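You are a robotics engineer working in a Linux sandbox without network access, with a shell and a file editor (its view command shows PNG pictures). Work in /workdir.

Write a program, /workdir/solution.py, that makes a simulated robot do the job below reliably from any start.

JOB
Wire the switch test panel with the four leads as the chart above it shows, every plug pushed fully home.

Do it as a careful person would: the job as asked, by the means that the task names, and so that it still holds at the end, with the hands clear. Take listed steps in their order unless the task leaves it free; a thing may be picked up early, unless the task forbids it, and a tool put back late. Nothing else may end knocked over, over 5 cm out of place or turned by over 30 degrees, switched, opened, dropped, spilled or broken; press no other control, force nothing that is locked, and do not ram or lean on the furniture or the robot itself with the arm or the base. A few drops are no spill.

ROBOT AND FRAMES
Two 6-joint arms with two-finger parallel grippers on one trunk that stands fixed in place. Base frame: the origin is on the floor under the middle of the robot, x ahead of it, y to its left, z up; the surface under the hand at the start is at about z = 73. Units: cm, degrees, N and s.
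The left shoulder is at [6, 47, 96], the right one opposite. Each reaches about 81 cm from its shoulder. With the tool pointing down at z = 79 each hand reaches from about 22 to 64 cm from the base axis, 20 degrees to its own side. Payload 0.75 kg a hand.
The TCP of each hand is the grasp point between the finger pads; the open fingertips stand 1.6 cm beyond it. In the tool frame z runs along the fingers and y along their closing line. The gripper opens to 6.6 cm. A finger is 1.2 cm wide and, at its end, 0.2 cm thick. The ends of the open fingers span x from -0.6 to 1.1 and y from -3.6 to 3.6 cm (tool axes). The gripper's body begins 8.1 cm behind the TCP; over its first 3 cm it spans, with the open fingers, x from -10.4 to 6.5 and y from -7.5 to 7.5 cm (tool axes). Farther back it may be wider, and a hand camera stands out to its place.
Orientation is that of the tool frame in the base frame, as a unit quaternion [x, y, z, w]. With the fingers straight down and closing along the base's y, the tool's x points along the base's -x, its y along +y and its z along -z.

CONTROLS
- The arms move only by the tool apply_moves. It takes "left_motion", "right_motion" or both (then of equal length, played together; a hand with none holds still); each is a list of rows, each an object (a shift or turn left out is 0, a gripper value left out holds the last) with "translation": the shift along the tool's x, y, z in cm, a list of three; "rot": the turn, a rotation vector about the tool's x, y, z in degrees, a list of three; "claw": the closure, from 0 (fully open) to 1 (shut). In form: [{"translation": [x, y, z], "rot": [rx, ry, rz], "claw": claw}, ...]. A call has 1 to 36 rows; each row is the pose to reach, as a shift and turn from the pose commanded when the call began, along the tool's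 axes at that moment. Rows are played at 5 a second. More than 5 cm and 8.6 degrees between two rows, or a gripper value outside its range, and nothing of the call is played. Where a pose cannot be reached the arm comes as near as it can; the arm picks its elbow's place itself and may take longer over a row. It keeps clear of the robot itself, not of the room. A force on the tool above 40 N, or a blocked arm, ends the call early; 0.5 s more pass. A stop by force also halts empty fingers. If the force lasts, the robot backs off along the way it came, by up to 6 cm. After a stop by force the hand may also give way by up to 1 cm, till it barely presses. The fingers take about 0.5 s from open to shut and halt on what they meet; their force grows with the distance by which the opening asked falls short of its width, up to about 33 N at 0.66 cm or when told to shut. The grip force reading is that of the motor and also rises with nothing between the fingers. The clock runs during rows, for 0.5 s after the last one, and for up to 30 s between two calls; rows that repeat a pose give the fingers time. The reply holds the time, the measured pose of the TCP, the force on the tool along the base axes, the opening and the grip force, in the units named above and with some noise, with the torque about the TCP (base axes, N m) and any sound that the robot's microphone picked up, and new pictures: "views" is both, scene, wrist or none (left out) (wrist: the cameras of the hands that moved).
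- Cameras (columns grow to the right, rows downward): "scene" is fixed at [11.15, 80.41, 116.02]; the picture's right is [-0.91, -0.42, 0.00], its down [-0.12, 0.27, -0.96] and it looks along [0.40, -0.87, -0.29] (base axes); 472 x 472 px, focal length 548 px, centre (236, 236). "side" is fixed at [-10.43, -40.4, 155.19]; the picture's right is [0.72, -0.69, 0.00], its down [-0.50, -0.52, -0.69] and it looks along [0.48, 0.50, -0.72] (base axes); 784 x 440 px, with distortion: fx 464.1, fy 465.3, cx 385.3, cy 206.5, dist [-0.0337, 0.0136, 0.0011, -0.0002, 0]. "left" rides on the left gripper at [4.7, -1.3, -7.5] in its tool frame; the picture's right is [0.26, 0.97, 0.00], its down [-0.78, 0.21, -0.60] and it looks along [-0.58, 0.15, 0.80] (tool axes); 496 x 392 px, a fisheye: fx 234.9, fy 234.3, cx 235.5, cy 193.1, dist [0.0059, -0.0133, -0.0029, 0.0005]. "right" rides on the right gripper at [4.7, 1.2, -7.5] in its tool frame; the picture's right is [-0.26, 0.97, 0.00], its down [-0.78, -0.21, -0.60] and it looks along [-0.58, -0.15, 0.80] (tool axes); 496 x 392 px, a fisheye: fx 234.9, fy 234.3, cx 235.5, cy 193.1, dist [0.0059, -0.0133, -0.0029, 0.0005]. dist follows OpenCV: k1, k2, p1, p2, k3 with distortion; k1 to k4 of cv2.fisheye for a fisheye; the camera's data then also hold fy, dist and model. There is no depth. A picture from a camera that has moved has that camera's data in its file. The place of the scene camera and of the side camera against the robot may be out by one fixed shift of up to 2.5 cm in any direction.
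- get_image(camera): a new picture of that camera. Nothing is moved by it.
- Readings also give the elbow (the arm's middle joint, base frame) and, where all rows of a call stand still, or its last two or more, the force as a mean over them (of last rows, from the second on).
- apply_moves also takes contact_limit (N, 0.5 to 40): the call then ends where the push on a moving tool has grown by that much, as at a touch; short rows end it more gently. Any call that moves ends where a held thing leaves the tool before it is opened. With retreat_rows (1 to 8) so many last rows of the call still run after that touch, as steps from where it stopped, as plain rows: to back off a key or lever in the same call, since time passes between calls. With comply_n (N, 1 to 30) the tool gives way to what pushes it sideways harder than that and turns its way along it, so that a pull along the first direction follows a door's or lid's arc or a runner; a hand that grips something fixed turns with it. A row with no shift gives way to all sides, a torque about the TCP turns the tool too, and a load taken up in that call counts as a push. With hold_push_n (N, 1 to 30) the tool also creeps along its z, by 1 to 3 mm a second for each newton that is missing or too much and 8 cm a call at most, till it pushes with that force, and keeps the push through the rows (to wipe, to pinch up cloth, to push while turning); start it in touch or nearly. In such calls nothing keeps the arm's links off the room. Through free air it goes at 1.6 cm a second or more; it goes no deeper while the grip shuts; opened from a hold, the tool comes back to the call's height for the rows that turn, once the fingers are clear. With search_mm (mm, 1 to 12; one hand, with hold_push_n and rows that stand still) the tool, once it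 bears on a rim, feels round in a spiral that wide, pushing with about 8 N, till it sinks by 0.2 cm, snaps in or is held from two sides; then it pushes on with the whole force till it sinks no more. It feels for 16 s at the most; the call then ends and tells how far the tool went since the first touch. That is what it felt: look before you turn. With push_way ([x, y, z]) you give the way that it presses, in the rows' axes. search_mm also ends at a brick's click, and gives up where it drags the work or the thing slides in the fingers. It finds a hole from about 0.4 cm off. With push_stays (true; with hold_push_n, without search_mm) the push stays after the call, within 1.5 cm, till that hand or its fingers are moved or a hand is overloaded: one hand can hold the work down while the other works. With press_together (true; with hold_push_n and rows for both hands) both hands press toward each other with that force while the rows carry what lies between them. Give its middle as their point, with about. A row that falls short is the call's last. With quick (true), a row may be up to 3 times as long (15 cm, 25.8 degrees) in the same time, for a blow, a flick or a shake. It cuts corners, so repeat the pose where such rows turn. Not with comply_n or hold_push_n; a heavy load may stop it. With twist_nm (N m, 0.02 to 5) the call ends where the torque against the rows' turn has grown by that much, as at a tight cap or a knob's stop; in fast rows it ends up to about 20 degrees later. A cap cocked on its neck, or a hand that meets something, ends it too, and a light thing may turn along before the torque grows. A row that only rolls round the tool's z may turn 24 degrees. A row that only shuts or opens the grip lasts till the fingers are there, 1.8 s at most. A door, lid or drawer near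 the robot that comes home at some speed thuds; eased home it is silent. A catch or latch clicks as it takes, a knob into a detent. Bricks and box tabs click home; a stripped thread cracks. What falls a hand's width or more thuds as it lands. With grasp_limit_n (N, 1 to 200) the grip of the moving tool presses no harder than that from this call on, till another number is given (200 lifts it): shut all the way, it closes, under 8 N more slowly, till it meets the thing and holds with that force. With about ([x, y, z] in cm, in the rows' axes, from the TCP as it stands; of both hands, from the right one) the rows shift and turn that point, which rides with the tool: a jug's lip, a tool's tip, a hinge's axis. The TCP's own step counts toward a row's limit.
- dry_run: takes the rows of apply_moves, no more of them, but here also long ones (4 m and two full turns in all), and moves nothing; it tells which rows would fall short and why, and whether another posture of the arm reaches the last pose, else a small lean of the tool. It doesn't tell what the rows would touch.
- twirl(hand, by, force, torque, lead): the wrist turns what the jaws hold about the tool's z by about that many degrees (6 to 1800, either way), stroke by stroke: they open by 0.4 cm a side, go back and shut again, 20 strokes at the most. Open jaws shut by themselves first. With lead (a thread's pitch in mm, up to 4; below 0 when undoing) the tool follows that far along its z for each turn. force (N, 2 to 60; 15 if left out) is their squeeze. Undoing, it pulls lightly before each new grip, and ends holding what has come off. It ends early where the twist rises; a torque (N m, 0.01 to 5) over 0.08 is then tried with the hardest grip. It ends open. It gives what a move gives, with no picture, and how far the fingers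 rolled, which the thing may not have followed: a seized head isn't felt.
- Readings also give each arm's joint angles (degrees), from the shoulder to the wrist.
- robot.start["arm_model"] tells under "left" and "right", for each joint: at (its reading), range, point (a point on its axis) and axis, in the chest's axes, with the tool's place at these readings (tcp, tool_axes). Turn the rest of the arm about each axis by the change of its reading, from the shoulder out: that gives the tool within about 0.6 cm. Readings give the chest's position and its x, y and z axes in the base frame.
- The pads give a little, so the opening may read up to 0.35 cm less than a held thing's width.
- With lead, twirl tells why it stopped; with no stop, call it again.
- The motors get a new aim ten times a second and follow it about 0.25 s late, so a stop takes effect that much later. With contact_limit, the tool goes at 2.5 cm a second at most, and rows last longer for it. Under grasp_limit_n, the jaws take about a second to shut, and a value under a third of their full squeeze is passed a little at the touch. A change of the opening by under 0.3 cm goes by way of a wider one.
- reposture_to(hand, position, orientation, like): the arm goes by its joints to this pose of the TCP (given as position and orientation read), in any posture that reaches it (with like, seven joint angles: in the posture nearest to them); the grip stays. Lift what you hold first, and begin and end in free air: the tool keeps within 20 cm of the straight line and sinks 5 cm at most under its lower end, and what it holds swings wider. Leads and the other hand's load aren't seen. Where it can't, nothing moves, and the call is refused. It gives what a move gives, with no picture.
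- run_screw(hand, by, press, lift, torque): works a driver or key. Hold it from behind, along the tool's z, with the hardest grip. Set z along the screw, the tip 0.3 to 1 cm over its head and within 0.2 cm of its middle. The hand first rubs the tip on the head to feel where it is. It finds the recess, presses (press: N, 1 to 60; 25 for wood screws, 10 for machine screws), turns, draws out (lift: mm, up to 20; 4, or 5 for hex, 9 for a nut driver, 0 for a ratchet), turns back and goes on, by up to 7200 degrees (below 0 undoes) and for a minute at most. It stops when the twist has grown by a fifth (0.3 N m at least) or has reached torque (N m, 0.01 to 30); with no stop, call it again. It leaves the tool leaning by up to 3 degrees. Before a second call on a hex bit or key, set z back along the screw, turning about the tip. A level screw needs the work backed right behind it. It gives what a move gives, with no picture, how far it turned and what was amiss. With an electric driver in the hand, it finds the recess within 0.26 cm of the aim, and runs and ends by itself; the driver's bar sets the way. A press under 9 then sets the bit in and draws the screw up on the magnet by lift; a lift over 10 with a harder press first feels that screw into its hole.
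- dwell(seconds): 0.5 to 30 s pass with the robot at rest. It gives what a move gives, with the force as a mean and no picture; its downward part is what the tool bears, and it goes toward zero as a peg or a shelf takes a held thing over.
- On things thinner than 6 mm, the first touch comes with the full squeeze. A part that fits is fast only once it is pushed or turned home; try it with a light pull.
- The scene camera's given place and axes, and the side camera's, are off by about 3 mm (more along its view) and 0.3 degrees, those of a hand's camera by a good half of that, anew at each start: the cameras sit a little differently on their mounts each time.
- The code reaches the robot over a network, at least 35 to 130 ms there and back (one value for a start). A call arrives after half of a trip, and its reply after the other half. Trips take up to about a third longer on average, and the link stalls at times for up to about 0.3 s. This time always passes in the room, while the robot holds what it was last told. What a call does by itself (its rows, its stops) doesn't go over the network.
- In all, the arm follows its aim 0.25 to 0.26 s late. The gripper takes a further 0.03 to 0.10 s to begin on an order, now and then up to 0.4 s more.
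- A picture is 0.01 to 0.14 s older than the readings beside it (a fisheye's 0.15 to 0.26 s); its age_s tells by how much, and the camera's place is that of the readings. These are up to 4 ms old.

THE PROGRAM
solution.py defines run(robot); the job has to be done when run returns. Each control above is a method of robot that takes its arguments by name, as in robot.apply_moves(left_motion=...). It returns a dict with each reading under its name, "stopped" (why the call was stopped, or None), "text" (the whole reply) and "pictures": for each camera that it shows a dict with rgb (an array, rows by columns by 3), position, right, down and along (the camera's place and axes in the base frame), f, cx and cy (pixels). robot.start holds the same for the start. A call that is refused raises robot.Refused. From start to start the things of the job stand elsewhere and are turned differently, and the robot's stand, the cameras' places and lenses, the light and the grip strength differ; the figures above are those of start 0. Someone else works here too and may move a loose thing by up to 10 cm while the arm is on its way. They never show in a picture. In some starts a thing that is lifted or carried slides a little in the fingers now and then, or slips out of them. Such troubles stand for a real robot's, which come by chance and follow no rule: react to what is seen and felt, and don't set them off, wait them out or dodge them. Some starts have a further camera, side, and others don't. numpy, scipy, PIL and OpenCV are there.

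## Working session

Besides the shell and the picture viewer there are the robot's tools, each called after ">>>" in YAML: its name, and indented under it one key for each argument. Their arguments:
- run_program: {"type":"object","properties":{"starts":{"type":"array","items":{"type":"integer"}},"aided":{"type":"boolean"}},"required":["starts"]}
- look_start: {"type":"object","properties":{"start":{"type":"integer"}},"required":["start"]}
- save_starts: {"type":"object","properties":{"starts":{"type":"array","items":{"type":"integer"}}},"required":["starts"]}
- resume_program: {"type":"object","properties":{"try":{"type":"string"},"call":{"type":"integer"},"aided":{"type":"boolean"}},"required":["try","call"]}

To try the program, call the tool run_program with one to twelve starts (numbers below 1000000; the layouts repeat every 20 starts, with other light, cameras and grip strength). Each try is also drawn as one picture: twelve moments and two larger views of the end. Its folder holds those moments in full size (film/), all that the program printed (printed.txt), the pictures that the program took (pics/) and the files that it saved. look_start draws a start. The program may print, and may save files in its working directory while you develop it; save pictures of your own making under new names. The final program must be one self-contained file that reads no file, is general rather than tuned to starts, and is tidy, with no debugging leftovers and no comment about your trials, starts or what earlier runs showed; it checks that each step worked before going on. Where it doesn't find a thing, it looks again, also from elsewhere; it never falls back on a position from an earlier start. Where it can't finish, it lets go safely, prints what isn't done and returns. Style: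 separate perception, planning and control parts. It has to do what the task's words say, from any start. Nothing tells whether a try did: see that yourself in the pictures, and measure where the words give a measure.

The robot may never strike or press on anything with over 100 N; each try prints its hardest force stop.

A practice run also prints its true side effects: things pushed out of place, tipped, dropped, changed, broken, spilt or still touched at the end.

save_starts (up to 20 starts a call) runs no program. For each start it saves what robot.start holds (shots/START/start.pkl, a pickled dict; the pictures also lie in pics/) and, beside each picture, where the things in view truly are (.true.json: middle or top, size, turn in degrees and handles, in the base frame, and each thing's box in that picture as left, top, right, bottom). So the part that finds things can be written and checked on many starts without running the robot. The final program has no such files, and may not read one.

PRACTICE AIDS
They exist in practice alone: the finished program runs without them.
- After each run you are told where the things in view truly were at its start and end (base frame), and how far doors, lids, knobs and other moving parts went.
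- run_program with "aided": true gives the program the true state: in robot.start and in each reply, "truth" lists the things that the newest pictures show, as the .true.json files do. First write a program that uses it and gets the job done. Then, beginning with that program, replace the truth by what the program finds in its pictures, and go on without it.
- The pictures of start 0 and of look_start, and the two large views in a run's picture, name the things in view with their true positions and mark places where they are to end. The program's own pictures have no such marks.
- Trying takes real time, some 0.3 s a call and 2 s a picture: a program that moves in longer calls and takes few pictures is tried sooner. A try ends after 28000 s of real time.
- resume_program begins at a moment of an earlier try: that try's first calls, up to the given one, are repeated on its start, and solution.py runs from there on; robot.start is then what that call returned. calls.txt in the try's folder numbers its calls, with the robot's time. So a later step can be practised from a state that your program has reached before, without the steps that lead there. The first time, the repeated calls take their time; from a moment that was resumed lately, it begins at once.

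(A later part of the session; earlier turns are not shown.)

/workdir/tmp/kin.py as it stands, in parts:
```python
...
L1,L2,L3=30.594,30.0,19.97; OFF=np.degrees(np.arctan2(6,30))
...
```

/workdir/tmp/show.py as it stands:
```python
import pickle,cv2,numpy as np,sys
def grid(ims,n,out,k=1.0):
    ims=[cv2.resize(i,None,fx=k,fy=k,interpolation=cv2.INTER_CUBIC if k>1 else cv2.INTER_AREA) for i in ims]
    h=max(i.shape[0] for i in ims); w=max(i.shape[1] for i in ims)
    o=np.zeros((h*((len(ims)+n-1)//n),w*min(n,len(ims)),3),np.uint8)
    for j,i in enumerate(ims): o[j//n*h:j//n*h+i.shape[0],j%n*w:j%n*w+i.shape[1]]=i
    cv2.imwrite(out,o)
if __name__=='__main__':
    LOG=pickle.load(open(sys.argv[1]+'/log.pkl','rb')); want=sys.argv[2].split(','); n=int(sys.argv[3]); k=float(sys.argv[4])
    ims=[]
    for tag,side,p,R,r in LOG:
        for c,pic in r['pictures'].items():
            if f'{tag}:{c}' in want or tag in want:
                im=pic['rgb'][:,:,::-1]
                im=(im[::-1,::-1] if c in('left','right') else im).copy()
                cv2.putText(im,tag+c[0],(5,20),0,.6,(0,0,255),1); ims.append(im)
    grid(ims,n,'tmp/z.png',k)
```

View /workdir/tmp/z.png

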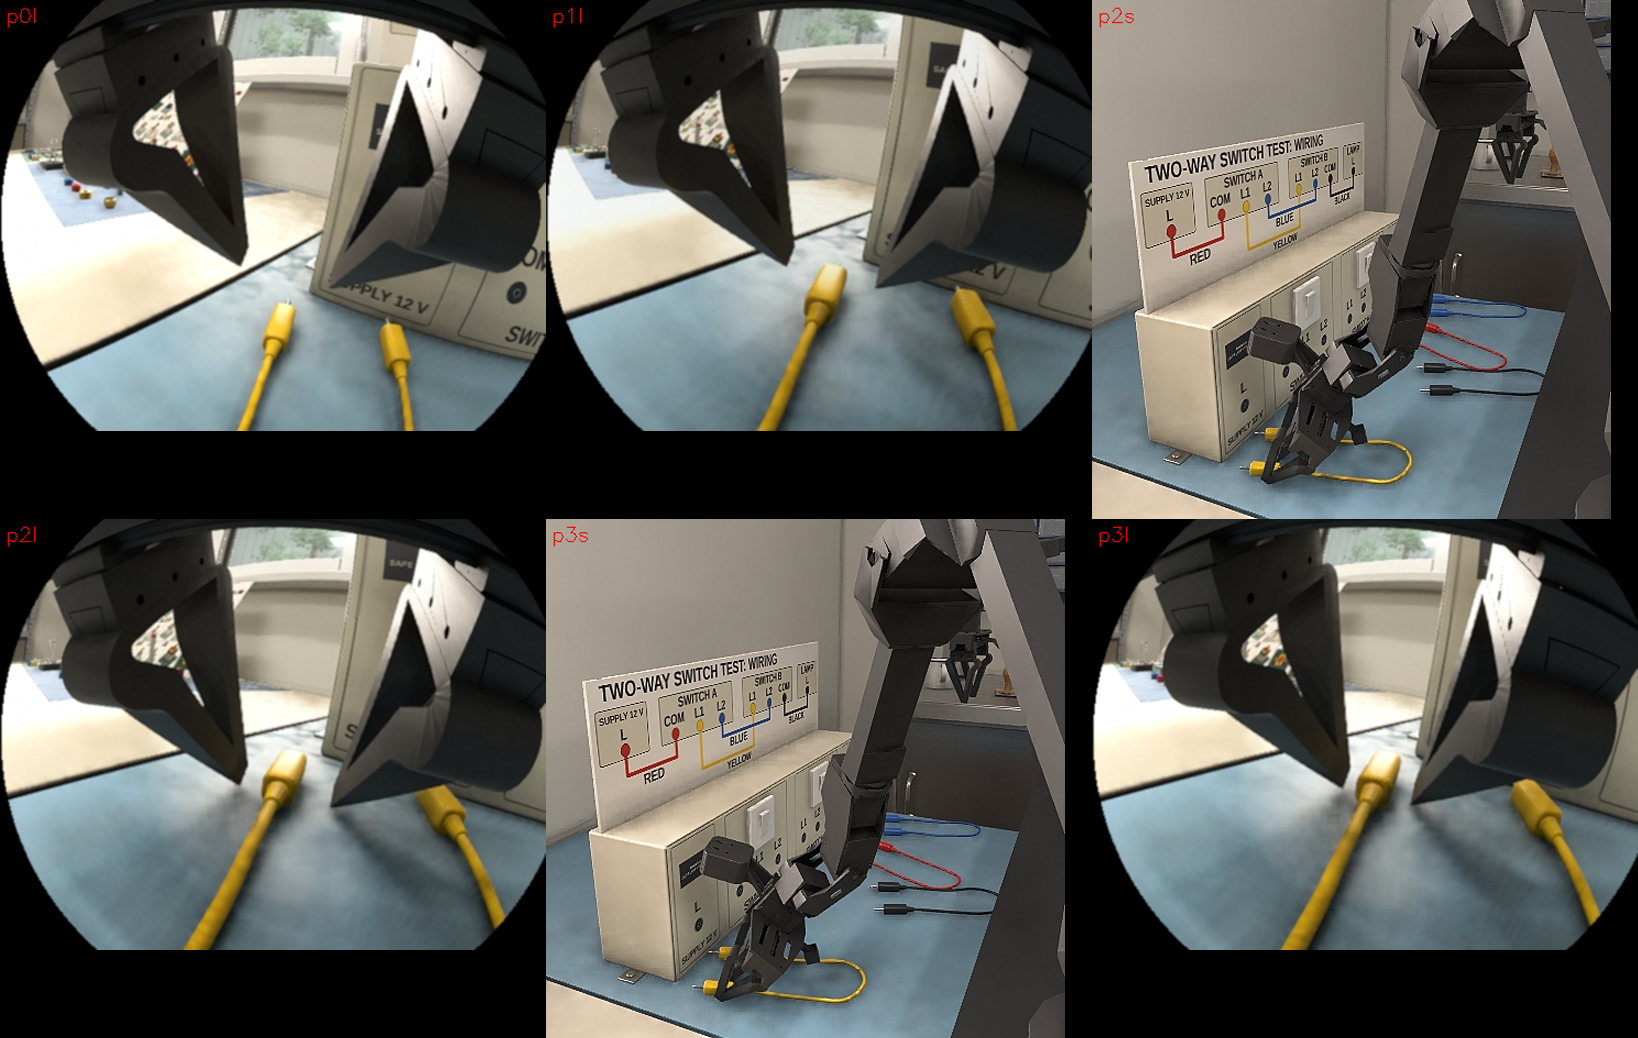

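```bash
cd /workdir; cat > src/a_geometry.py <<'E'
"""Wire the two-way switch test panel as its chart shows.

Units are cm, degrees and N.  The parts, in order: geometry, perception, planning, control, the job.
"""
import itertools
from dataclasses import dataclass

import cv2
import numpy as np
from scipy import ndimage
from scipy.optimize import least_squares
from scipy.spatial.transform import Rotation

# ======================================================================================
# Geometry
# ======================================================================================

SIDES = ("left", "right")
UP = np.array([0.0, 0.0, 1.0])


def turn(axes, angles):
    return Rotation.from_euler(axes, angles, degrees=True).as_matrix()


def unit(v):
    return v / np.linalg.norm(v, axis=-1, keepdims=True)


def heading(yaw):
    return np.array([np.cos(np.radians(yaw)), np.sin(np.radians(yaw)), 0.0])


def yaw_of(v):
    return float(np.degrees(np.arctan2(v[1], v[0])))


def wrap(angle):
    return (angle + 180.0) % 360.0 - 180.0


def tool_axes(yaw, tilt, roll=0.0):
    """Fingers down, closing across the heading `yaw`, their tips swung forward by `tilt`."""
    return turn("ZXY", [yaw, roll, -tilt]) @ np.diag([-1.0, 1.0, -1.0])


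class Pose:
    """A rigid placement: origin p, and axes as the columns of R."""

    def __init__(self, p=(0.0, 0.0, 0.0), R=None):
        self.p = np.array(p, float)
        self.R = np.eye(3) if R is None else np.array(R, float)

    def __matmul__(self, other):
        return Pose(self.p + self.R @ other.p, self.R @ other.R)

    def inverse(self):
        return Pose(-self.R.T @ self.p, self.R.T)

    def out(self, points):
        return np.asarray(points, float) @ self.R.T + self.p

    def into(self, points):
        return (np.asarray(points, float) - self.p) @ self.R

    def shifted(self, shift):
        return Pose(self.p + shift, self.R)

    def nudged(self, step):
        """Shifted by step[:3] and turned by the rotation vector step[3:], both in its own axes."""
        return self @ Pose(step[:3], Rotation.from_rotvec(step[3:], degrees=True).as_matrix())

    def step_to(self, other):
        return np.r_[self.into(other.p), Rotation.from_matrix(self.R.T @ other.R).as_rotvec(degrees=True)]

    def toward(self, other, share):
        return self.nudged(self.step_to(other) * share)


class View:
    """One picture with its lens; `pose` places the camera, `reported` is where the robot says it is."""

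    def __init__(self, picture):
        self.rgb = picture["rgb"]
        axes = np.column_stack([picture["right"], picture["down"], picture["along"]])
        self.reported = Pose(picture["position"], Rotation.from_matrix(axes).as_matrix())
        self.pose = self.reported
        self.focal = np.array([picture["f"], picture.get("fy", picture["f"])])
        self.centre = np.array([picture["cx"], picture["cy"]])
        self.lens = np.asarray(picture["dist"], float)
        self.image = self.rgb.astype(np.float32)
        self.tone = np.log(self.image.mean(axis=2) + 8.0)
        self.clear = np.ones(self.tone.shape, np.float32)

    def _stretch(self, angle):
        return 1.0 + angle ** 2 * np.polyval(self.lens[::-1], angle ** 2)

    def pixels(self, points, pose=None):
        q = (pose or self.pose).into(points)
        radius = np.hypot(q[..., 0], q[..., 1]) + 1e-9
        angle = np.minimum(np.arctan2(radius, q[..., 2]), 1.6)
        return q[..., :2] * (angle * self._stretch(angle) / radius)[..., None] * self.focal + self.centre

    def rays(self, pixels):
        x = (np.asarray(pixels, float) - self.centre) / self.focal
        radius = np.linalg.norm(x, axis=-1) + 1e-9
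        angle = radius
        for _ in range(4):
            angle = radius / self._stretch(angle)
        q = np.concatenate([x * (np.sin(angle) / radius)[..., None], np.cos(angle)[..., None]], axis=-1)
        return q @ self.pose.R.T

    def on_level(self, pixels, z):
        rays = self.rays(pixels)
        return self.pose.p + rays * ((z - self.pose.p[2]) / rays[..., 2])[..., None]


def sample(image, pixels):
    """The image's values at an array of (column, row) places; 0 outside it."""
    flat = np.asarray(pixels, np.float32).reshape(-1, 2)
    rows = -(-len(flat) // 1024)
    table = np.resize(flat, (rows * 1024, 2)).reshape(rows, 1024, 2)
    values = cv2.remap(image, table, None, cv2.INTER_LINEAR, borderMode=cv2.BORDER_CONSTANT)
    return values.reshape((-1,) + image.shape[2:])[:len(flat)].reshape(np.shape(pixels)[:-1] + image.shape[2:])


E
cat > tmp/fm.py <<'E'
import sys,pickle; sys.path.insert(0,'/workdir/src')
from a_geometry import *
from show import grid
L2=pickle.load(open('/workdir/runs/002_start0/log.pkl','rb')); L3=pickle.load(open('/workdir/runs/003_start0/log.pkl','rb'))
FINGER=[[(-0.6,0,1.6),(0.6,0,1.6),(0.6,0.2,1.6),(-0.6,0.2,1.6),(1.7,0,-4.4),(-1.7,0,-4.4),(1.5,2.8,-3.4),(-1.5,2.8,-3.4)],
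[(1.7,0,-4.4),(-1.7,0,-4.4),(1.6,3.3,-3.2),(-1.6,3.3,-3.2),(1.8,0,-8),(-1.8,0,-8),(1.8,4.0,-8),(-1.8,4.0,-8)]]
ims=[]
for L,t,s in((L2,'v1','left'),(L3,'p0','left'),(L2,'v5','left'),(L2,'v1','right'),(L2,'v5','right')):
    r=[l[4] for l in L if l[0]==t and l[1]==s][0]
    v=View(r['pictures'][s]); tool=Pose(r[s+'_position'],Rotation.from_quat(r[s+'_orientation']).as_matrix()); w=r[s+'_width']
    m=tool.inverse()@v.pose; print(m.p,m.R.round(4))
    im=cv2.resize((255*(v.rgb[:,:,::-1]/255.)**0.5).astype(np.uint8),None,fx=1.3,fy=1.3)
    for sg in(1,-1):
      for F in FINGER:
        P=(np.array(F)+[0,w/2,0])*[1,sg,1]
        for a,b in itertools.combinations(P,2):
            if (np.abs(np.abs(a)-np.abs(b))>0.25).sum()==0 or a[0]*b[0]>0 and a[0]>0:
                cv2.polylines(im,[(v.pixels(tool.out(np.linspace(a,b,10)))*1.3).astype(np.int32)],False,(0,0,255),1)
    ims.append(im[::-1,::-1])
grid(ims,3,'/workdir/tmp/z.png')
E
python3 tmp/fm.py
```

```text
[ 4.70732313 -1.25036944 -7.58445023] [[ 0.2553 -0.7764 -0.5762]
 [ 0.9669  0.205   0.1522]
 [-0.     -0.596   0.803 ]]
[ 4.70419513 -1.25609887 -7.59742481] [[ 0.2551 -0.7763 -0.5765]
 [ 0.9669  0.2055  0.1511]
 [ 0.0012 -0.596   0.803 ]]
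[ 4.72835273 -1.28133454 -7.57465262] [[ 2.559e-01 -7.764e-01 -5.760e-01]
 [ 9.667e-01  2.051e-01  1.530e-01]
 [-7.000e-04 -5.959e-01  8.030e-01]]
[ 4.68884768  1.20092142 -7.55878265] [[-2.540e-01 -7.772e-01 -5.757e-01]
 [ 9.672e-01 -2.037e-01 -1.518e-01]
 [ 7.000e-04 -5.954e-01  8.034e-01]]
[ 4.68091327  1.1840195  -7.54026185] [[-2.559e-01 -7.763e-01 -5.761e-01]
 [ 9.667e-01 -2.058e-01 -1.520e-01]
 [-6.000e-04 -5.958e-01  8.031e-01]]
```

View /workdir/tmp/z.png

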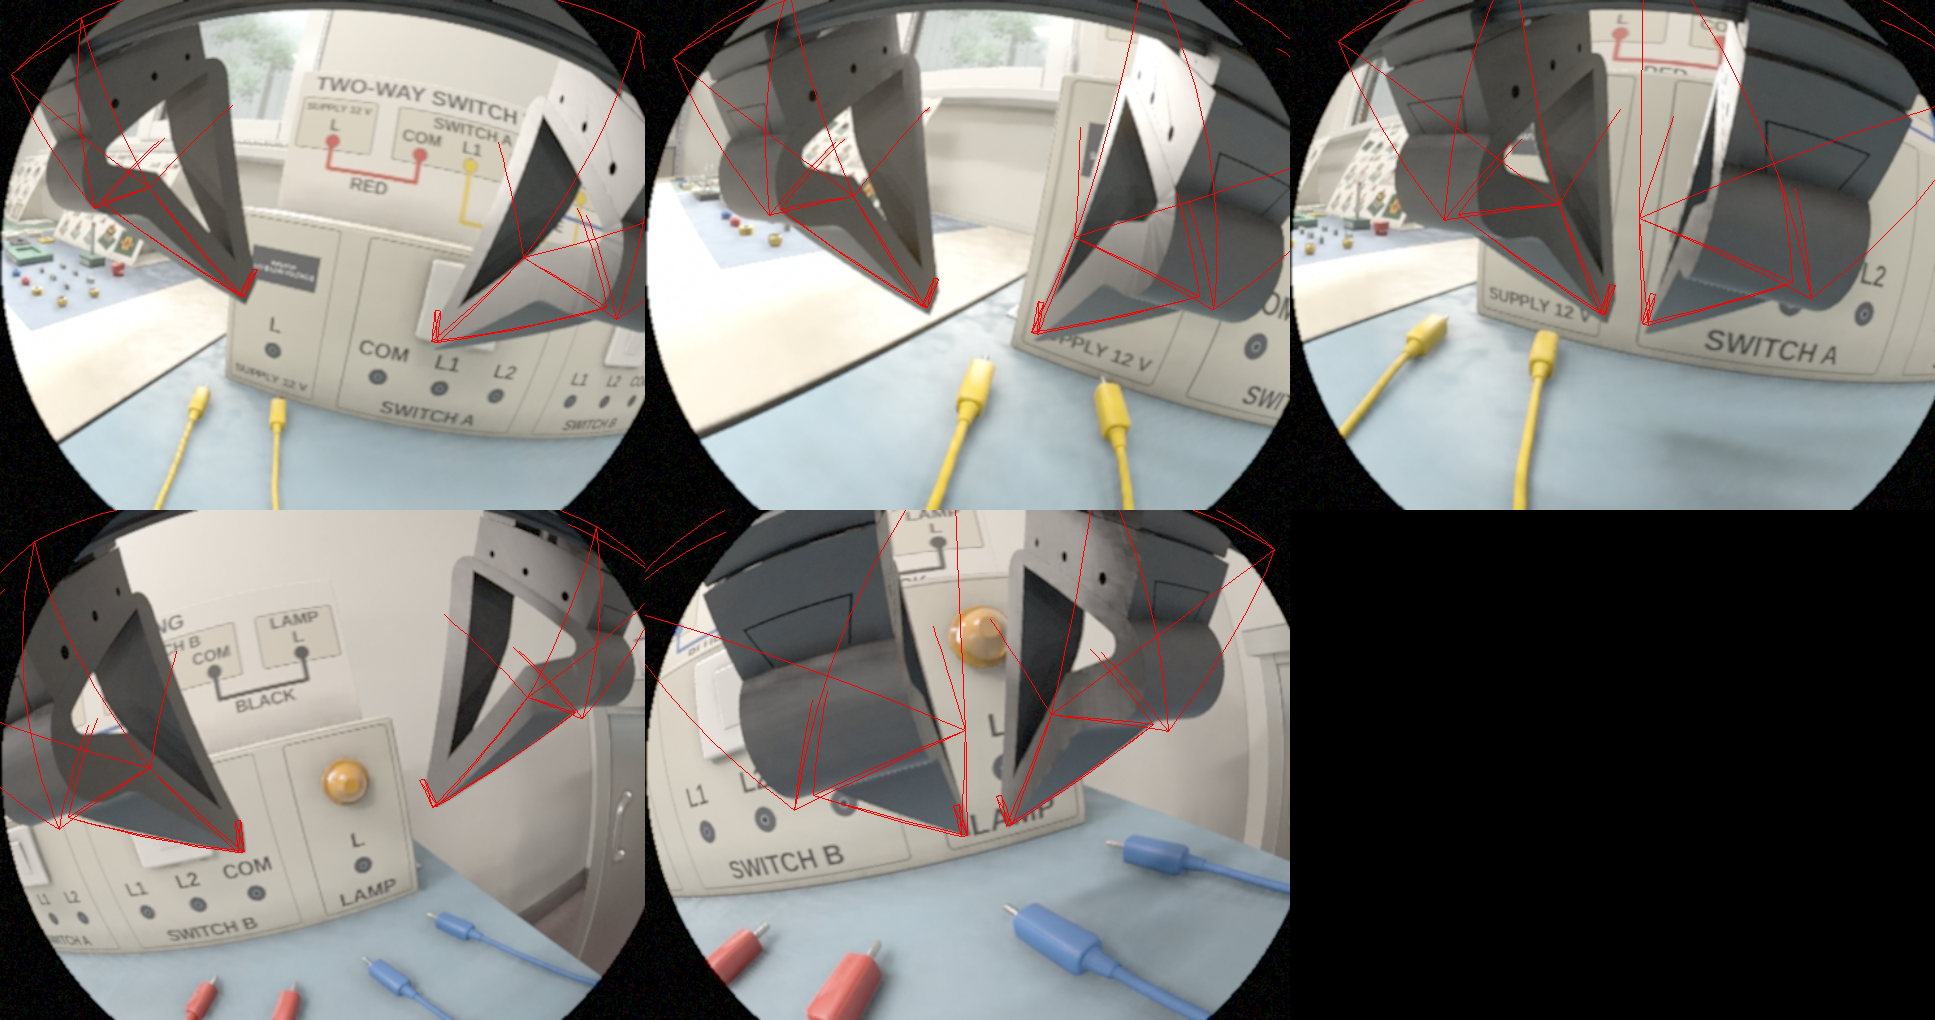

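```bash
cd /workdir; cat > src/b_model.py <<'E'
# ======================================================================================
# Shapes of the things.  Panel frame: origin at the middle of the face's foot, x into the
# panel, y to the left, z up from the bench.
# ======================================================================================

SOCKET_Y = np.array([25.0, 15.5, 10.0, 4.5, -4.5, -10.0, -15.5, -25.0])
SOCKET_Z = 4.8
SOCKETS = np.array([[0.0, y, SOCKET_Z] for y in SOCKET_Y])
CHART_DOTS = SOCKETS + [9.0, 0.0, 20.5]
DOTS = np.vstack([SOCKETS, CHART_DOTS])
DOT_RADIUS = 0.8
FRAME_SIDES = [(29.2, 20.8), (18.46, 1.52), (-1.54, -18.46), (-20.8, -29.2)]
FRAME_FOOT, FRAME_HEAD = 0.66, 16.29
BENCH_Z = 73.0

# Two convex pieces of one finger in the tool frame, y counted outward from its pad.
FINGER = [np.array([(-0.6, 0, 1.6), (0.6, 0, 1.6), (0.6, 0.2, 1.6), (-0.6, 0.2, 1.6), (1.3, 0.4, -4.6),
                    (-0.9, 0.4, -4.6), (1.5, 2.7, -3.4), (-1.2, 2.7, -3.4)]),
          np.array([(1.3, 0.4, -4.6), (-0.9, 0.4, -4.6), (1.5, 2.9, -3.1), (1.5, 3.5, -4.0), (-1.2, 3.5, -4.0),
                    (1.6, 0.8, -8.0), (-1.0, 0.8, -8.0), (1.6, 3.3, -8.0), (-1.0, 3.3, -8.0)])]


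def frame_points():
    """Points on the outlines printed round the four fields of the face, and the lines' directions."""
    points, along = [], []
    for left, right in FRAME_SIDES:
        for y in (left, right):
            for z in np.arange(FRAME_FOOT + 0.9, FRAME_HEAD - 0.8, 1.0):
                points.append((0.0, y, z))
                along.append((0.0, 0.0, 1.0))
        for z in (FRAME_FOOT, FRAME_HEAD):
            for y in np.arange(right + 1.0, left - 0.9, 1.25):
                points.append((0.0, y, z))
                along.append((0.0, 1.0, 0.0))
    return np.array(points), np.array(along)


FRAME_POINTS, FRAME_ALONG = frame_points()


E
cat > src/c_panel.py <<'E'
# ======================================================================================
# Perception: where a hand's camera is against the panel
# ======================================================================================

LENS_FIELD = 238.0


def fill_hull(mask, view, corners, pose, value):
    """Paint the outline of a convex solid; its edges are traced because the lens bends them."""
    share = np.linspace(0.0, 1.0, 7)[:, None]
    for a, b, c in ConvexHull(corners).simplices:
        rim = np.vstack([corners[i] + share * (corners[j] - corners[i]) for i, j in ((a, b), (b, c), (c, a))])
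        cv2.fillPoly(mask, [np.round(view.pixels(rim, pose)).astype(np.int32)], value)


def mask_own_hand(view, mount, opening, margin=4):
    """Mark as not clear what the hand's own fingers and body and the lens's rim hide."""
    rows, columns = np.indices(view.tone.shape)
    pixels = np.stack([columns, rows], axis=-1)
    clear = np.linalg.norm(pixels - np.array(view.tone.shape[::-1]) / 2.0, axis=-1) < LENS_FIELD
    clear = (clear & (View.rays(view, pixels) @ view.pose.R @ mount.R[2] > 0.03)).astype(np.uint8)
    for piece, way in itertools.product(FINGER, (1.0, -1.0)):
        fill_hull(clear, view, (piece + [0.0, opening / 2.0, 0.0]) * [1.0, way, 1.0], mount, 0)
    view.clear = cv2.erode(clear, cv2.getStructuringElement(cv2.MORPH_ELLIPSE, (2 * margin + 1,) * 2))
    view.clear = view.clear.astype(np.float32)


def peak_offset(before, at, after):
    """Where the parabola through three equally spaced values has its top, from the middle one."""
    return np.clip(0.5 * (before - after) / np.minimum(before - 2.0 * at + after, -1e-9), -0.5, 0.5)


def ink_of(view):
    return np.log(view.image.min(axis=2) + 12.0)


def match_dots(view, pose, reach, taken):
    """Sockets and chart dots within `reach` of where `pose` puts them: (indices, pixels, number missed)."""
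    cell, half = 0.08, 14
    span = half + int(reach / cell) + 1
    down, across = np.mgrid[-span:span + 1, -span:span + 1] * cell
    patch = np.stack([0.0 * down, -across, -down], axis=-1)
    core = (slice(span - half, span + half + 1),) * 2
    disc = np.hypot(down[core], across[core]) < DOT_RADIUS
    stem = (np.abs(across[core]) < 0.2) & (down[core] > 0.0)
    ink = ink_of(view)
    found, pixels, missed = [], [], 0
    for index, dot in enumerate(DOTS):
        if index in taken or sample(view.clear, view.pixels(dot + patch[core], pose)).mean() < 0.97:
            continue
        blur = max(1.0, np.linalg.norm(dot - pose.p) / view.focal[0] / cell)
        pattern = cv2.GaussianBlur(1.0 - (disc | stem & (index >= len(SOCKETS))).astype(np.float32), (0, 0), blur)
        score = cv2.matchTemplate(sample(ink, view.pixels(dot + patch, pose)), pattern, cv2.TM_CCOEFF_NORMED)
        row, column = np.unravel_index(np.argmax(score), score.shape)
        if score[row, column] < 0.8 or min(row, column) == 0 or max(row, column) == len(score) - 1:
            missed += 1
            continue
        y = column + peak_offset(*score[row, column - 1:column + 2]) - (span - half)
        z = row + peak_offset(*score[row - 1:row + 2, column]) - (span - half)
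        found.append(index)
        pixels.append(view.pixels(dot - [0.0, y * cell, z * cell], pose))
    return np.array(found, int), np.reshape(pixels, (-1, 2)), missed


def match_lines(view, pose, reach):
    """Thin dark lines within `reach` pixels of the printed outlines: (indices, pixels, normals, number sought)."""
    middle = view.pixels(FRAME_POINTS, pose)
    along = view.pixels(FRAME_POINTS + 0.45 * FRAME_ALONG, pose) - middle
    normal = unit(along + 1e-9)[:, ::-1] * [1.0, -1.0]
    steps = np.arange(-reach - 2.5, reach + 2.6, 0.5)
    strip = (middle[:, None, None] + steps[:, None, None] * normal[:, None, None]
             + np.linspace(-1.0, 1.0, 7)[:, None] * along[:, None, None])
    profile = sample(view.tone, strip).mean(axis=2)
    clear = sample(view.clear, strip).min(axis=2) > 0.99
    left, centre, right = profile[:, :-10], profile[:, 5:-5], profile[:, 10:]
    depth = (left + right) / 2.0 - centre
    usable = clear[:, :-10] & clear[:, 10:]
    score = np.where(usable & (np.abs(left - right) < 0.1 + depth) & (depth < 0.7), depth, 0.0)
    best = 1 + np.argmax(score[:, 1:-1] / (1.0 + 0.3 * (steps[6:-6] / reach) ** 2), axis=1)
    rows = np.arange(len(best))
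    before, at, after = (depth[rows, best + k] for k in (-1, 0, 1))
    good = (score[rows, best] > 0.035) & (at >= before) & (at >= after)
    offset = steps[5:-5][best] + 0.5 * peak_offset(before, at, after)
    sought = int(usable[:, usable.shape[1] // 2].sum())
    return rows[good], (middle + offset[:, None] * normal)[good], normal[good], sought


@dataclass
class Fix:
    """A camera's pose in the panel frame, with how well the picture bears it out."""
    pose: Pose
    covariance: np.ndarray
    dots: int
    lines: int
    score: float

    def good(self):
        return self.score > 8.0 and (self.dots >= 1 or self.lines >= 25)

    def doubt_at(self, point):
        """How far a point of the panel frame may be from where this pose puts it (one sigma)."""
        lever = np.radians(np.cross(np.eye(3), self.pose.into(point)))
        effect = np.vstack([np.eye(3), lever])
        return float(np.sqrt(np.trace(effect.T @ self.covariance @ effect)))


def fit_camera(view, guess, spread, taken=(), rounds=((2.4, 0), (1.0, 9), (0.6, 4), (0.4, 2))):
    """Refine a guessed camera pose on the dots and outlines; `spread` is the guess's (cm, degrees)."""
    prior = np.repeat(spread, 3)
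    step = np.zeros(6)
    for dot_reach, line_reach in rounds:
        pose = guess.nudged(step)
        dots, dot_pixels, missed = match_dots(view, pose, dot_reach, taken)
        lines, line_pixels, normals, sought = match_lines(view, pose, max(line_reach, 2))
        tolerance = max(0.35, line_reach / 5.0) if line_reach else 2.0
        for _ in range(8):
            trials = [guess.nudged(step + 1e-3 * e) for e in np.vstack([np.zeros(6), np.eye(6)])]
            errors = np.array([np.r_[(view.pixels(DOTS[dots], t) - dot_pixels).ravel(),
                                     ((view.pixels(FRAME_POINTS[lines], t) - line_pixels) * normals).sum(axis=1)]
                               for t in trials])
            error, slope = errors[0], (errors[1:] - errors[0]).T / 1e-3
            dot_error, line_error = np.linalg.norm(error[:2 * len(dots)].reshape(-1, 2), axis=1), error[2 * len(dots):]
            weight = np.r_[np.repeat(4.0 / (1.0 + (dot_error / (2.0 * tolerance)) ** 2), 2),
                           bool(line_reach) / (1.0 + (line_error / tolerance) ** 2) ** 1.5] / (0.25 + tolerance) ** 2
            information = slope.T @ (weight[:, None] * slope) + np.diag(prior ** -2.0)
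            step = step - np.linalg.solve(information, slope.T @ (weight * error) + step / prior ** 2)
    hit_dots, hit_lines = int((dot_error < 1.2).sum()), int((np.abs(line_error) < 0.7).sum())
    score = 3.0 * hit_dots - 1.5 * (missed + len(dots) - hit_dots) + hit_lines - 0.4 * sought
    return Fix(guess.nudged(step), np.linalg.inv(information), hit_dots, hit_lines, score)


def dark_spots(view, most=40):
    """Pixels of small round spots that are darker than all round them."""
    ink = ink_of(view)
    best = np.zeros(ink.shape, np.float32)
    for radius in (4, 6, 9):
        smooth = cv2.GaussianBlur(ink, (0, 0), radius / 3.0)
        ring = np.zeros((2 * radius + 5,) * 2, np.uint8)
        cv2.circle(ring, (radius + 2,) * 2, radius + 2, 1)
        best = np.maximum(best, cv2.erode(smooth, ring) - smooth)
    best = cv2.GaussianBlur(best, (0, 0), 1.0) * view.clear
    rows, columns = np.nonzero((best == ndimage.maximum_filter(best, 9)) & (best > 0.2))
    order = np.argsort(-best[rows, columns])[:most]
    return np.column_stack([columns, rows])[order].astype(float)


def search_panel(view):
    """Find the panel with no guess of its place: each pair of spots is tried as each pair of sockets."""
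    spots = dark_spots(view)
    view.pose = view.reported
    ground = view.on_level(spots, BENCH_Z + SOCKET_Z) - view.pose.p
    falling = np.nonzero(view.rays(spots)[:, 2] < -0.1)[0]
    guesses = []
    for a, b in itertools.permutations(falling, 2):
        row = ground[a] - ground[b]
        yaw = yaw_of(row) - 90.0
        if abs(yaw) > 40.0:
            continue
        for i, j in itertools.combinations(range(len(SOCKETS)), 2):
            scale = (SOCKET_Y[i] - SOCKET_Y[j]) / np.linalg.norm(row)
            if 0.8 < scale < 1.25 and 1 < j - i < 5:
                axes = turn("z", yaw)
                pose = Pose(view.pose.p + scale * ground[a] - axes @ SOCKETS[i], axes).inverse() @ view.pose
                gap = np.linalg.norm(view.pixels(DOTS, pose)[:, None] - spots, axis=-1).min(axis=1)
                guesses.append((np.exp(-(gap / np.repeat([4.0, 12.0], len(SOCKETS))) ** 2).sum(), pose))
    tried, best = [], None
    for _, pose in sorted(guesses, key=lambda guess: -guess[0]):
        if len(tried) < 6 and all(np.linalg.norm(pose.p - other.p) > 3.0 for other in tried):
            tried.append(pose)
            fix = fit_camera(view, pose, (3.0, 6.0))
            best = fix if best is None or fix.score > best.score else best
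    return best if best is not None and best.dots >= 5 and best.score > 25.0 else None


E
sed -i 's/^from scipy.spatial.transform import Rotation/from scipy.spatial import ConvexHull\nfrom scipy.spatial.transform import Rotation/' src/a_geometry.py
cat > build.sh <<'E'
#!/bin/bash
# usage: build.sh [extra main file]
cd /workdir
cat src/[a-z]_*.py > tmp/lib.py
if [ -n "$1" ]; then cat tmp/lib.py "$@" > solution.py; else cp tmp/lib.py solution.py; fi
python3 -m py_compile solution.py
E
chmod +x build.sh; cat src/[a-z]_*.py > tmp/lib.py
cat > tmp/t1.py <<'E'
import pickle,time
from lib import *
from show import grid
np.set_printoptions(precision=2,suppress=True,linewidth=200)
def mk(r,s):
    v=View(r['pictures'][s]); tool=Pose(r[s+'_position'],Rotation.from_quat(r[s+'_orientation']).as_matrix())
    mask_own_hand(v,tool.inverse()@v.pose,r[s+'_width']); return v
def draw(v,pose):
    im=(255*(v.rgb[:,:,::-1]/255.)**0.7).astype(np.uint8).copy()
    im[cv2.Canny((v.clear*255).astype(np.uint8),50,100)>0]=(0,255,0)
    for u in v.pixels(np.vstack([DOTS,FRAME_POINTS]),pose): cv2.circle(im,tuple(np.round(u).astype(int)),1,(0,0,255),-1)
    return im[::-1,::-1].copy()
if __name__=='__main__':
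    ims=[]
    for s in range(20):
        r=pickle.load(open(f'/workdir/shots/{s}/start.pkl','rb'))
        for side in SIDES:
            v=mk(r,side); t=time.time(); f=search_panel(v)
            if f is None: print(s,side,None); continue
            T=v.reported@f.pose.inverse()
            print(s,side,T.p,Rotation.from_matrix(T.R).as_rotvec(degrees=True),f.dots,f.lines,round(f.score,1),'%.1fs'%(time.time()-t))
    T=Pose([50,1.6,73])
    for run in('002','003'):
      for tag,side,p,R,r in pickle.load(open(f'/workdir/runs/{run}_start0/log.pkl','rb')):
        if side in r['pictures']:
            v=mk(r,side); t=time.time(); f=fit_camera(v,T.inverse()@v.reported,(1.5,3)); d=(T.inverse()@v.reported)
            print(tag,side,f.pose.p-d.p,Rotation.from_matrix(f.pose.R@d.R.T).as_rotvec(degrees=True),f.dots,f.lines,round(f.score,1),round(f.doubt_at([0,f.pose.p[1],4.8]),3),'%.2fs'%(time.time()-t))
            if tag in('v5','p0','v0'): ims.append(draw(v,f.pose))
    grid(ims,3,'/workdir/tmp/z.png')
E
cd tmp; python3 t1.py
```

```text
0 left None
0 right [49.75  2.24 73.28] [ 0.16 -0.05  1.12] 7 50 29.1 0.9s
1 left [51.87 -7.94 70.81] [-1.09  5.54 -0.32] 8 69 54.3 1.0s
1 right None
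2 left None
2 right None
3 left [46.9   7.4  71.43] [ 0.65  3.31 -1.53] 9 56 33.4 1.1s
3 right [52.5   7.76 73.91] [-1.17 -4.09  1.26] 8 40 32.8 1.0s
4 left [55.15  0.7  73.35] [-2.02 -0.48  1.94] 7 38 28.2 1.0s
4 right [54.02  1.02 72.22] [-0.25  1.15 -1.95] 9 54 42.2 1.0s
5 left [48.49  1.77 72.9 ] [-1.01  1.71 -0.28] 8 45 31.8 1.0s
5 right [50.26  2.98 73.93] [ 1.02 -1.05 -0.6 ] 8 54 40.4 1.0s
6 left None
6 right None
7 left [54.68  1.6  72.78] [-0.12  0.25 -0.26] 8 44 36.4 0.9s
7 right [55.58 -1.34 72.34] [-3.45  0.13 -0.06] 9 61 43.2 1.1s
8 left [55.42 -6.48 72.85] [ 1.41 -0.28  1.82] 9 83 66.4 1.0s
8 right [56.57 -7.51 74.06] [ 2.72 -0.8  -5.08] 6 46 37.2 1.4s
9 left [56.26  1.34 73.53] [ 1.67 -2.34 -3.08] 8 51 29.9 1.4s
9 right [53.4   0.3  71.35] [-1.89  2.98  0.28] 8 51 37.4 1.2s
10 left None
10 right [51.14 11.32 72.9 ] [-2.63 -2.34  1.98] 8 46 31.2 1.1s
11 left [54.55  2.26 72.95] [-0.8   0.82  1.35] 8 49 41.8 1.5s
11 right [52.69  5.22 72.79] [3.15 2.04 1.79] 8 38 28.4 1.4s
12 left None
12 right [49.57  0.86 72.26] [-2.77  0.64  3.14] 8 53 38.2 1.2s
13 left [57.05  0.35 75.1 ] [ 0.48 -3.96 -2.83] 8 60 38.5 1.2s
13 right [55.3  -1.87 72.53] [-0.86  0.55 -6.07] 11 56 49.0 1.2s
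14 left [55.36  2.87 73.38] [-1.99  0.73  5.5 ] 8 56 46.5 1.1s
14 right [54.36  4.72 73.36] [ 0.63 -0.21  3.03] 8 52 38.4 1.2s
15 left [53.21  1.83 72.26] [-3.42  4.28  4.84] 7 56 47.0 1.3s
15 right [54.38  5.47 73.9 ] [ 2.5  -0.45  1.35] 8 50 38.4 1.1s
16 left [51.99  8.12 73.02] [ 0.95 -1.81  2.58] 7 42 28.3 1.5s
16 right None
17 left [49.75 -3.18 72.84] [-0.53  0.83  0.37] 8 50 40.4 1.2s
17 right [52.47 -4.24 73.57] [-2.92 -3.24  1.52] 8 48 26.5 1.1s
18 left None
18 right [49.54  9.94 72.08] [-2.41  1.41  0.78] 8 50 40.0 1.1s
19 left None
19 right None
v0 left [ 0.25 -0.01  0.19] [ 1.23  0.79 -0.75] 7 56 40.6 0.044 0.17sTraceback (most recent call last):
  File "/workdir/tmp/t1.py", line 26, in <module>
    v=mk(r,side); t=time.time(); f=fit_camera(v,T.inverse()@v.reported,(1.5,3)); d=(T.inverse()@v.reported)
  File "/workdir/tmp/t1.py", line 6, in mk
    v=View(r['pictures'][s]); tool=Pose(r[s+'_position'],Rotation.from_quat(r[s+'_orientation']).as_matrix())
                                        ~^^^^^^^^^^^^^^^
KeyError: 'left_position'
```

```bash
cd /workdir; cat > src/f_kinematics.py <<'E'
# ======================================================================================
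# Planning: the arms' joints
# ======================================================================================

USED_JOINTS = [0, 1, 3, 4, 5, 6]
JOINT_MARGIN = 5.0


def about_z(angle):
    c, s = np.cos(np.radians(angle)), np.sin(np.radians(angle))
    return np.array([[c, -s, 0.0], [s, c, 0.0], [0.0, 0.0, 1.0]])


def about_y(angle):
    c, s = np.cos(np.radians(angle)), np.sin(np.radians(angle))
    return np.array([[c, 0.0, s], [0.0, 1.0, 0.0], [-s, 0.0, c]])


class Kinematics:
    """Swivel, shoulder, elbow and a three-axis wrist, sized from the robot's own arm model."""

    def __init__(self, model, chest):
        point, at = np.array(model["point"]), np.array(model["at"])
        self.shoulder = point[1] + chest
        self.way = np.sign(model["axis"][0][2])
        upper = point[3] - point[1]
        self.upper = np.linalg.norm(upper)
        self.crank = np.degrees(np.arccos(upper[2] / self.upper)) - at[1]
        self.fore = np.linalg.norm(point[5] - point[3])
        self.hand = np.linalg.norm(model["tcp"] - point[5])
        self.low, self.high = np.array(model["range"])[USED_JOINTS].T

    def links(self, q):
        """Elbow, wrist and the tool's pose."""
        swivel = about_z(self.way * q[0])
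        forearm = swivel @ about_y(q[1] + q[2])
        axes = forearm @ about_z(self.way * q[3]) @ about_y(q[4]) @ about_z(self.way * q[5])
        elbow = self.shoulder + self.upper * (swivel @ about_y(q[1] + self.crank))[:, 2]
        wrist = elbow + self.fore * forearm[:, 2]
        return elbow, wrist, Pose(wrist + self.hand * axes[:, 2], axes)

    def tool(self, q):
        return self.links(q)[2]

    def reach(self, wrist):
        """The first three joints for a place of the wrist, or None."""
        v = wrist - self.shoulder
        d = np.linalg.norm(v)
        if not 10.0 < d < self.upper + self.fore - 0.05:
            return None
        lean = np.degrees(np.arccos(v[2] / d))
        up = np.degrees(np.arccos((self.upper ** 2 + d ** 2 - self.fore ** 2) / (2.0 * self.upper * d)))
        down = np.degrees(np.arccos((self.fore ** 2 + d ** 2 - self.upper ** 2) / (2.0 * self.fore * d)))
        return np.array([self.way * yaw_of(v), lean - up - self.crank, up + down + self.crank])

    def postures(self, tool):
        """Both wrist postures for a tool pose, whether within the joints' ranges or not."""
        arm = self.reach(tool.p - self.hand * tool.R[:, 2])
        if arm is None:
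            return []
        m = (about_z(self.way * arm[0]) @ about_y(arm[1] + arm[2])).T @ tool.R
        roll, spin = self.way * yaw_of(m[:, 2]), self.way * yaw_of([-m[2, 0], m[2, 1]])
        bend = np.degrees(np.arccos(np.clip(m[2, 2], -1.0, 1.0)))
        return [np.r_[arm, roll, bend, spin], np.r_[arm, wrap(roll + 180.0), -bend, wrap(spin + 180.0)]]

    def nearest(self, tool, q):
        """The posture for a tool pose that continues from q, or None."""
        options = [q + wrap(other - q) for other in self.postures(tool)]
        return min(options, key=lambda other: np.abs(other - q).sum(), default=None)

    def slack(self, q):
        """Degrees to the nearest end of a joint's range; a nearly straight elbow counts as an end."""
        return min((q - self.low).min(), (self.high - q).min(), q[2] - self.crank - 15.0)

    def line(self, q, goal):
        """Postures along the straight way of the tool from q to a pose; None if the joints can't follow it."""
        start = self.tool(q)
        step = start.step_to(goal)
        count = int(max(np.linalg.norm(step[:3]) / 1.0, np.linalg.norm(step[3:]) / 2.5)) + 1
        path = [q]
        for share in np.arange(1, count + 1) / count:
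            nxt = self.nearest(start.nudged(step * share), path[-1])
            if nxt is None or self.slack(nxt) < min(1.5, self.slack(q)) or np.abs(nxt - path[-1]).max() > 25.0:
                return None
            path.append(nxt)
        return path[1:]

    def swing(self, q, goal):
        """Postures from q to the posture `goal`: the wrist goes straight while its joints turn evenly."""
        a, b = self.links(q)[1], self.links(goal)[1]
        count = int(max(np.linalg.norm(b - a) / 1.0, np.abs(goal - q).max() / 3.0)) + 1
        arms = [self.reach(a + (b - a) * k / count) for k in range(1, count + 1)]
        if any(arm is None for arm in arms):
            return None
        return [np.r_[arm, (q + (goal - q) * k / count)[3:]] for k, arm in enumerate(arms, 1)]


E
cat > src/h_arm.py <<'E'
# ======================================================================================
# Control: one soft arm
# ======================================================================================

FULL_OPENING = 6.6
MOST_ROWS = 36


class Friction:
    """Each joint trails its command by a dead band; this learns the bands and leads the command by them."""

    def __init__(self):
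        self.band = np.array([[0.0, 0.14], [-0.4, 0.9], [0.1, 0.5], [0.0, 0.2], [0.0, 0.2], [0.0, 0.2]])
        self.doubt = np.array([np.diag([0.1 + half, 0.3 * half]) ** 2 for _, half in self.band])

    def lead(self, lag, change):
        middle, half = self.band.T
        wanted = np.clip(lag + 25.0 * change, middle - half, middle + half)
        return np.where(np.abs(change) > 0.004, wanted, lag)

    def learn(self, lag, way, distance):
        """Take in the lags after a free move; `way` is +1 or -1 for the joints that were sliding at its end."""
        for joint, (band, doubt) in enumerate(zip(self.band, self.doubt)):
            doubt += np.diag([0.008, 0.002]) ** 2 * (1.0 + distance) ** 2
            if way[joint]:
                effect = np.array([1.0, way[joint]])
                gain = doubt @ effect / (effect @ doubt @ effect + (0.08 if joint < 3 else 0.2) ** 2)
                band += gain * (lag[joint] - effect @ band)
                band[1] = max(band[1], 0.03)
                doubt -= np.outer(gain, effect @ doubt)


class Arm:
    """Sends rows to one arm and keeps track of its readings and of the pose last commanded."""

    def __init__(self, robot, side):
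        self.robot, self.side = robot, side
        self.kinematics = Kinematics(robot.start["arm_model"][side], np.array(robot.start["chest position"]))
        self.friction = Friction()
        self.take(robot.start)
        self.command = self.tool

    def take(self, reply):
        side = self.side
        self.reply = reply
        self.tool = Pose(reply[f"{side}_position"], Rotation.from_quat(reply[f"{side}_orientation"]).as_matrix())
        joints = np.array(reply[f"{side}_joint angles"])[USED_JOINTS]
        exact = self.kinematics.nearest(self.tool, joints)
        self.q = exact if exact is not None and np.abs(exact - joints).max() < 1.5 else joints
        self.opening = reply[f"{side}_width"]
        self.force = np.array(reply[f"{side}_wrist_force"])

    def send(self, poses, opening=None, **options):
        """Play commanded poses as one call.  True if all of them were played."""
        rows = []
        for pose in poses:
            step = self.command.step_to(pose)
            rows.append({"translation": step[:3].tolist(), "rot": step[3:].tolist()})
            if opening is not None:
                rows[-1]["claw"] = float(np.clip(1.0 - opening / FULL_OPENING, 0.0, 1.0))
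        self.take(self.robot.apply_moves(**{f"{self.side}_motion": rows}, **options))
        whole = not self.reply["stopped"] and "out of reach" not in self.reply["text"]
        self.command = poses[-1] if whole and "hold_push_n" not in options else self.tool
        return whole

    def lag(self):
        commanded = self.kinematics.nearest(self.command, self.q)
        return np.zeros(6) if commanded is None else np.clip(commanded - self.q, -4.0, 4.0)

    def follow(self, path, pace=3.0, opening=None, rest=1, **options):
        """Go through a list of postures at up to `pace` cm a row.  True if nothing stopped the arm."""
        start, before, lag = self.q, self.q, self.lag()
        slid, poses, last, last_q = np.zeros(6), [], self.command, self.q
        for index, q in enumerate(path):
            change, before = q - before, q
            slid = np.where(slid * change < 0.0, 0.0, slid) + change
            lag = self.friction.lead(lag, change)
            pose = self.kinematics.tool(q + lag)
            step = last.step_to(pose)
            if (index == len(path) - 1 or np.linalg.norm(step[:3]) > pace - 1.0 or np.linalg.norm(step[3:]) > 4.0
                    or np.abs(q - last_q).max() > 8.0):
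                pieces = int(max(np.linalg.norm(step[:3]) / max(pace, 0.4), np.linalg.norm(step[3:]) / 8.0)) + 1
                poses += [last.toward(pose, k / pieces) for k in range(1, pieces + 1)]
                last, last_q = pose, q
        poses += [last] * rest
        for first in range(0, len(poses), MOST_ROWS):
            final = first + MOST_ROWS >= len(poses)
            extra = {key: value for key, value in options.items() if final or key != "views"}
            if not self.send(poses[first:first + MOST_ROWS], opening, **extra):
                return False
        moved = (np.abs(slid) > 0.3) & (np.abs(self.q - path[-1]) < 0.7 * np.abs(slid))
        self.friction.learn(self.lag(), np.sign(slid) * moved, np.linalg.norm((self.q - start)[:3]))
        return True

    def grip(self, opening, rows=3, **options):
        return self.send([self.command] * rows, opening, **options)


E
cat > tmp/dev.py <<'E'
import pickle
np.set_printoptions(precision=2,suppress=True,linewidth=200)
LOG=[]
class Spy:
    def __init__(s,robot): s._r=robot; s.start=robot.start; s.Refused=robot.Refused; s.tag='start'; LOG.append(('start','both',{},None,robot.start))
    def apply_moves(s,**kw):
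        r=s._r.apply_moves(**kw); side='left' if 'left_motion' in kw else 'right'
        LOG.append((s.tag,side,kw,None,r))
        extra=[l for l in r['text'].split('\n') if not l.startswith(('left_','right_','chest','clock','left joints','right joints','stops so far'))]
        if extra: print('   [%d]'%(len(LOG)-1),extra)
        return r
    def __getattr__(s,name):
        def f(**kw):
            r=getattr(s._r,name)(**kw); LOG.append((s.tag,name,kw,None,r)); return r
        return f
def dump(): pickle.dump(LOG,open('log.pkl','wb'))
def rv(R): return Rotation.from_matrix(R).as_rotvec(degrees=True)
E
cat > tmp/e3.py <<'E'
def run(robot):
    robot=Spy(robot)
    try: main(robot)
    finally: dump()
def main(robot):
    truth=[t for t in robot.start['truth'] if 'plug' in t['name']]
    for side,sg in(('left',1),('right',-1)):
        a=Arm(robot,side); K=a.kinematics
        if side=='left':
            b=Arm(robot,'right'); b.follow(b.kinematics.line(b.q,Pose([28,-32,102],tool_axes(0,0)))); other=b
        else: a=other
        st={'T':None}
        def go(pose,tag,opening=None,fit=True):
            robot.tag=tag
            path=K.line(a.q,pose)
            if path is None:
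                c=[q for q in K.postures(pose) if K.slack(q)>5]
                if not c: print(tag,'unreachable'); return
                path=K.swing(a.q,min(c,key=lambda q:np.abs(q-a.q).sum()))
            a.follow(path,opening=opening,rest=2,**({'views':'wrist'} if fit else {}))
            msg=f'{side} {tag} {pose.p} err {a.tool.p-pose.p} {rv(a.tool.R@pose.R.T)}'
            if fit:
                v=View(a.reply['pictures'][side]); mask_own_hand(v,a.tool.inverse()@v.pose,a.opening)
                f=search_panel(v) if st['T'] is None else fit_camera(v,st['T'].inverse()@v.reported,(2,4))
                if f is not None:
                    T=v.reported@f.pose.inverse(); msg+=f' T {T.p} {rv(T.R)} d{f.dots} l{f.lines} s{f.score:.0f}'
                    if f.good(): st['T']=T
            print(msg)
        go(Pose([30,sg*14+3,97],tool_axes(0,28)),'s0',6.6)
        go(Pose([33,sg*14+3,90],tool_axes(0,35)),'s1')
        go(Pose([34,sg*8+3,98],tool_axes(0,0)),'s2')
        go(Pose([34,sg*24+3,98],tool_axes(0,0)),'s3')
        for t in truth:
            P=np.array(t['centre'])
            if P[1]*sg<0 or P[0]<35: continue
            yaw=wrap(t['yaw']+90); 
            if abs(yaw)>60: continue
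            go(Pose(P-5*heading(yaw)+[0,0,12],tool_axes(yaw,30)),'h '+t['name'],3.6)
            go(Pose(P-4*heading(yaw)+[0,0,6],tool_axes(yaw,40)),'p '+t['name'],3.6)
        for y in SOCKET_Y[:4]*sg:
            T=st['T']; go(Pose(T.out([-12,y,9]),T.R@tool_axes(0,40)),'m',1.3)
            T=st['T']; go(Pose(T.out([-5.5,y,5.8]),T.R@tool_axes(0,40)),'k',1.3)
            T=st['T']; go(Pose(T.out([-12,y,10]),T.R@tool_axes(0,40)),'b',1.3,False)
        print(a.friction.band.T)
        go(Pose([28,sg*32,102],tool_axes(0,0)),'park',6.6,False)
E
./build.sh tmp/dev.py tmp/e3.py
```

```text
(no output)
```

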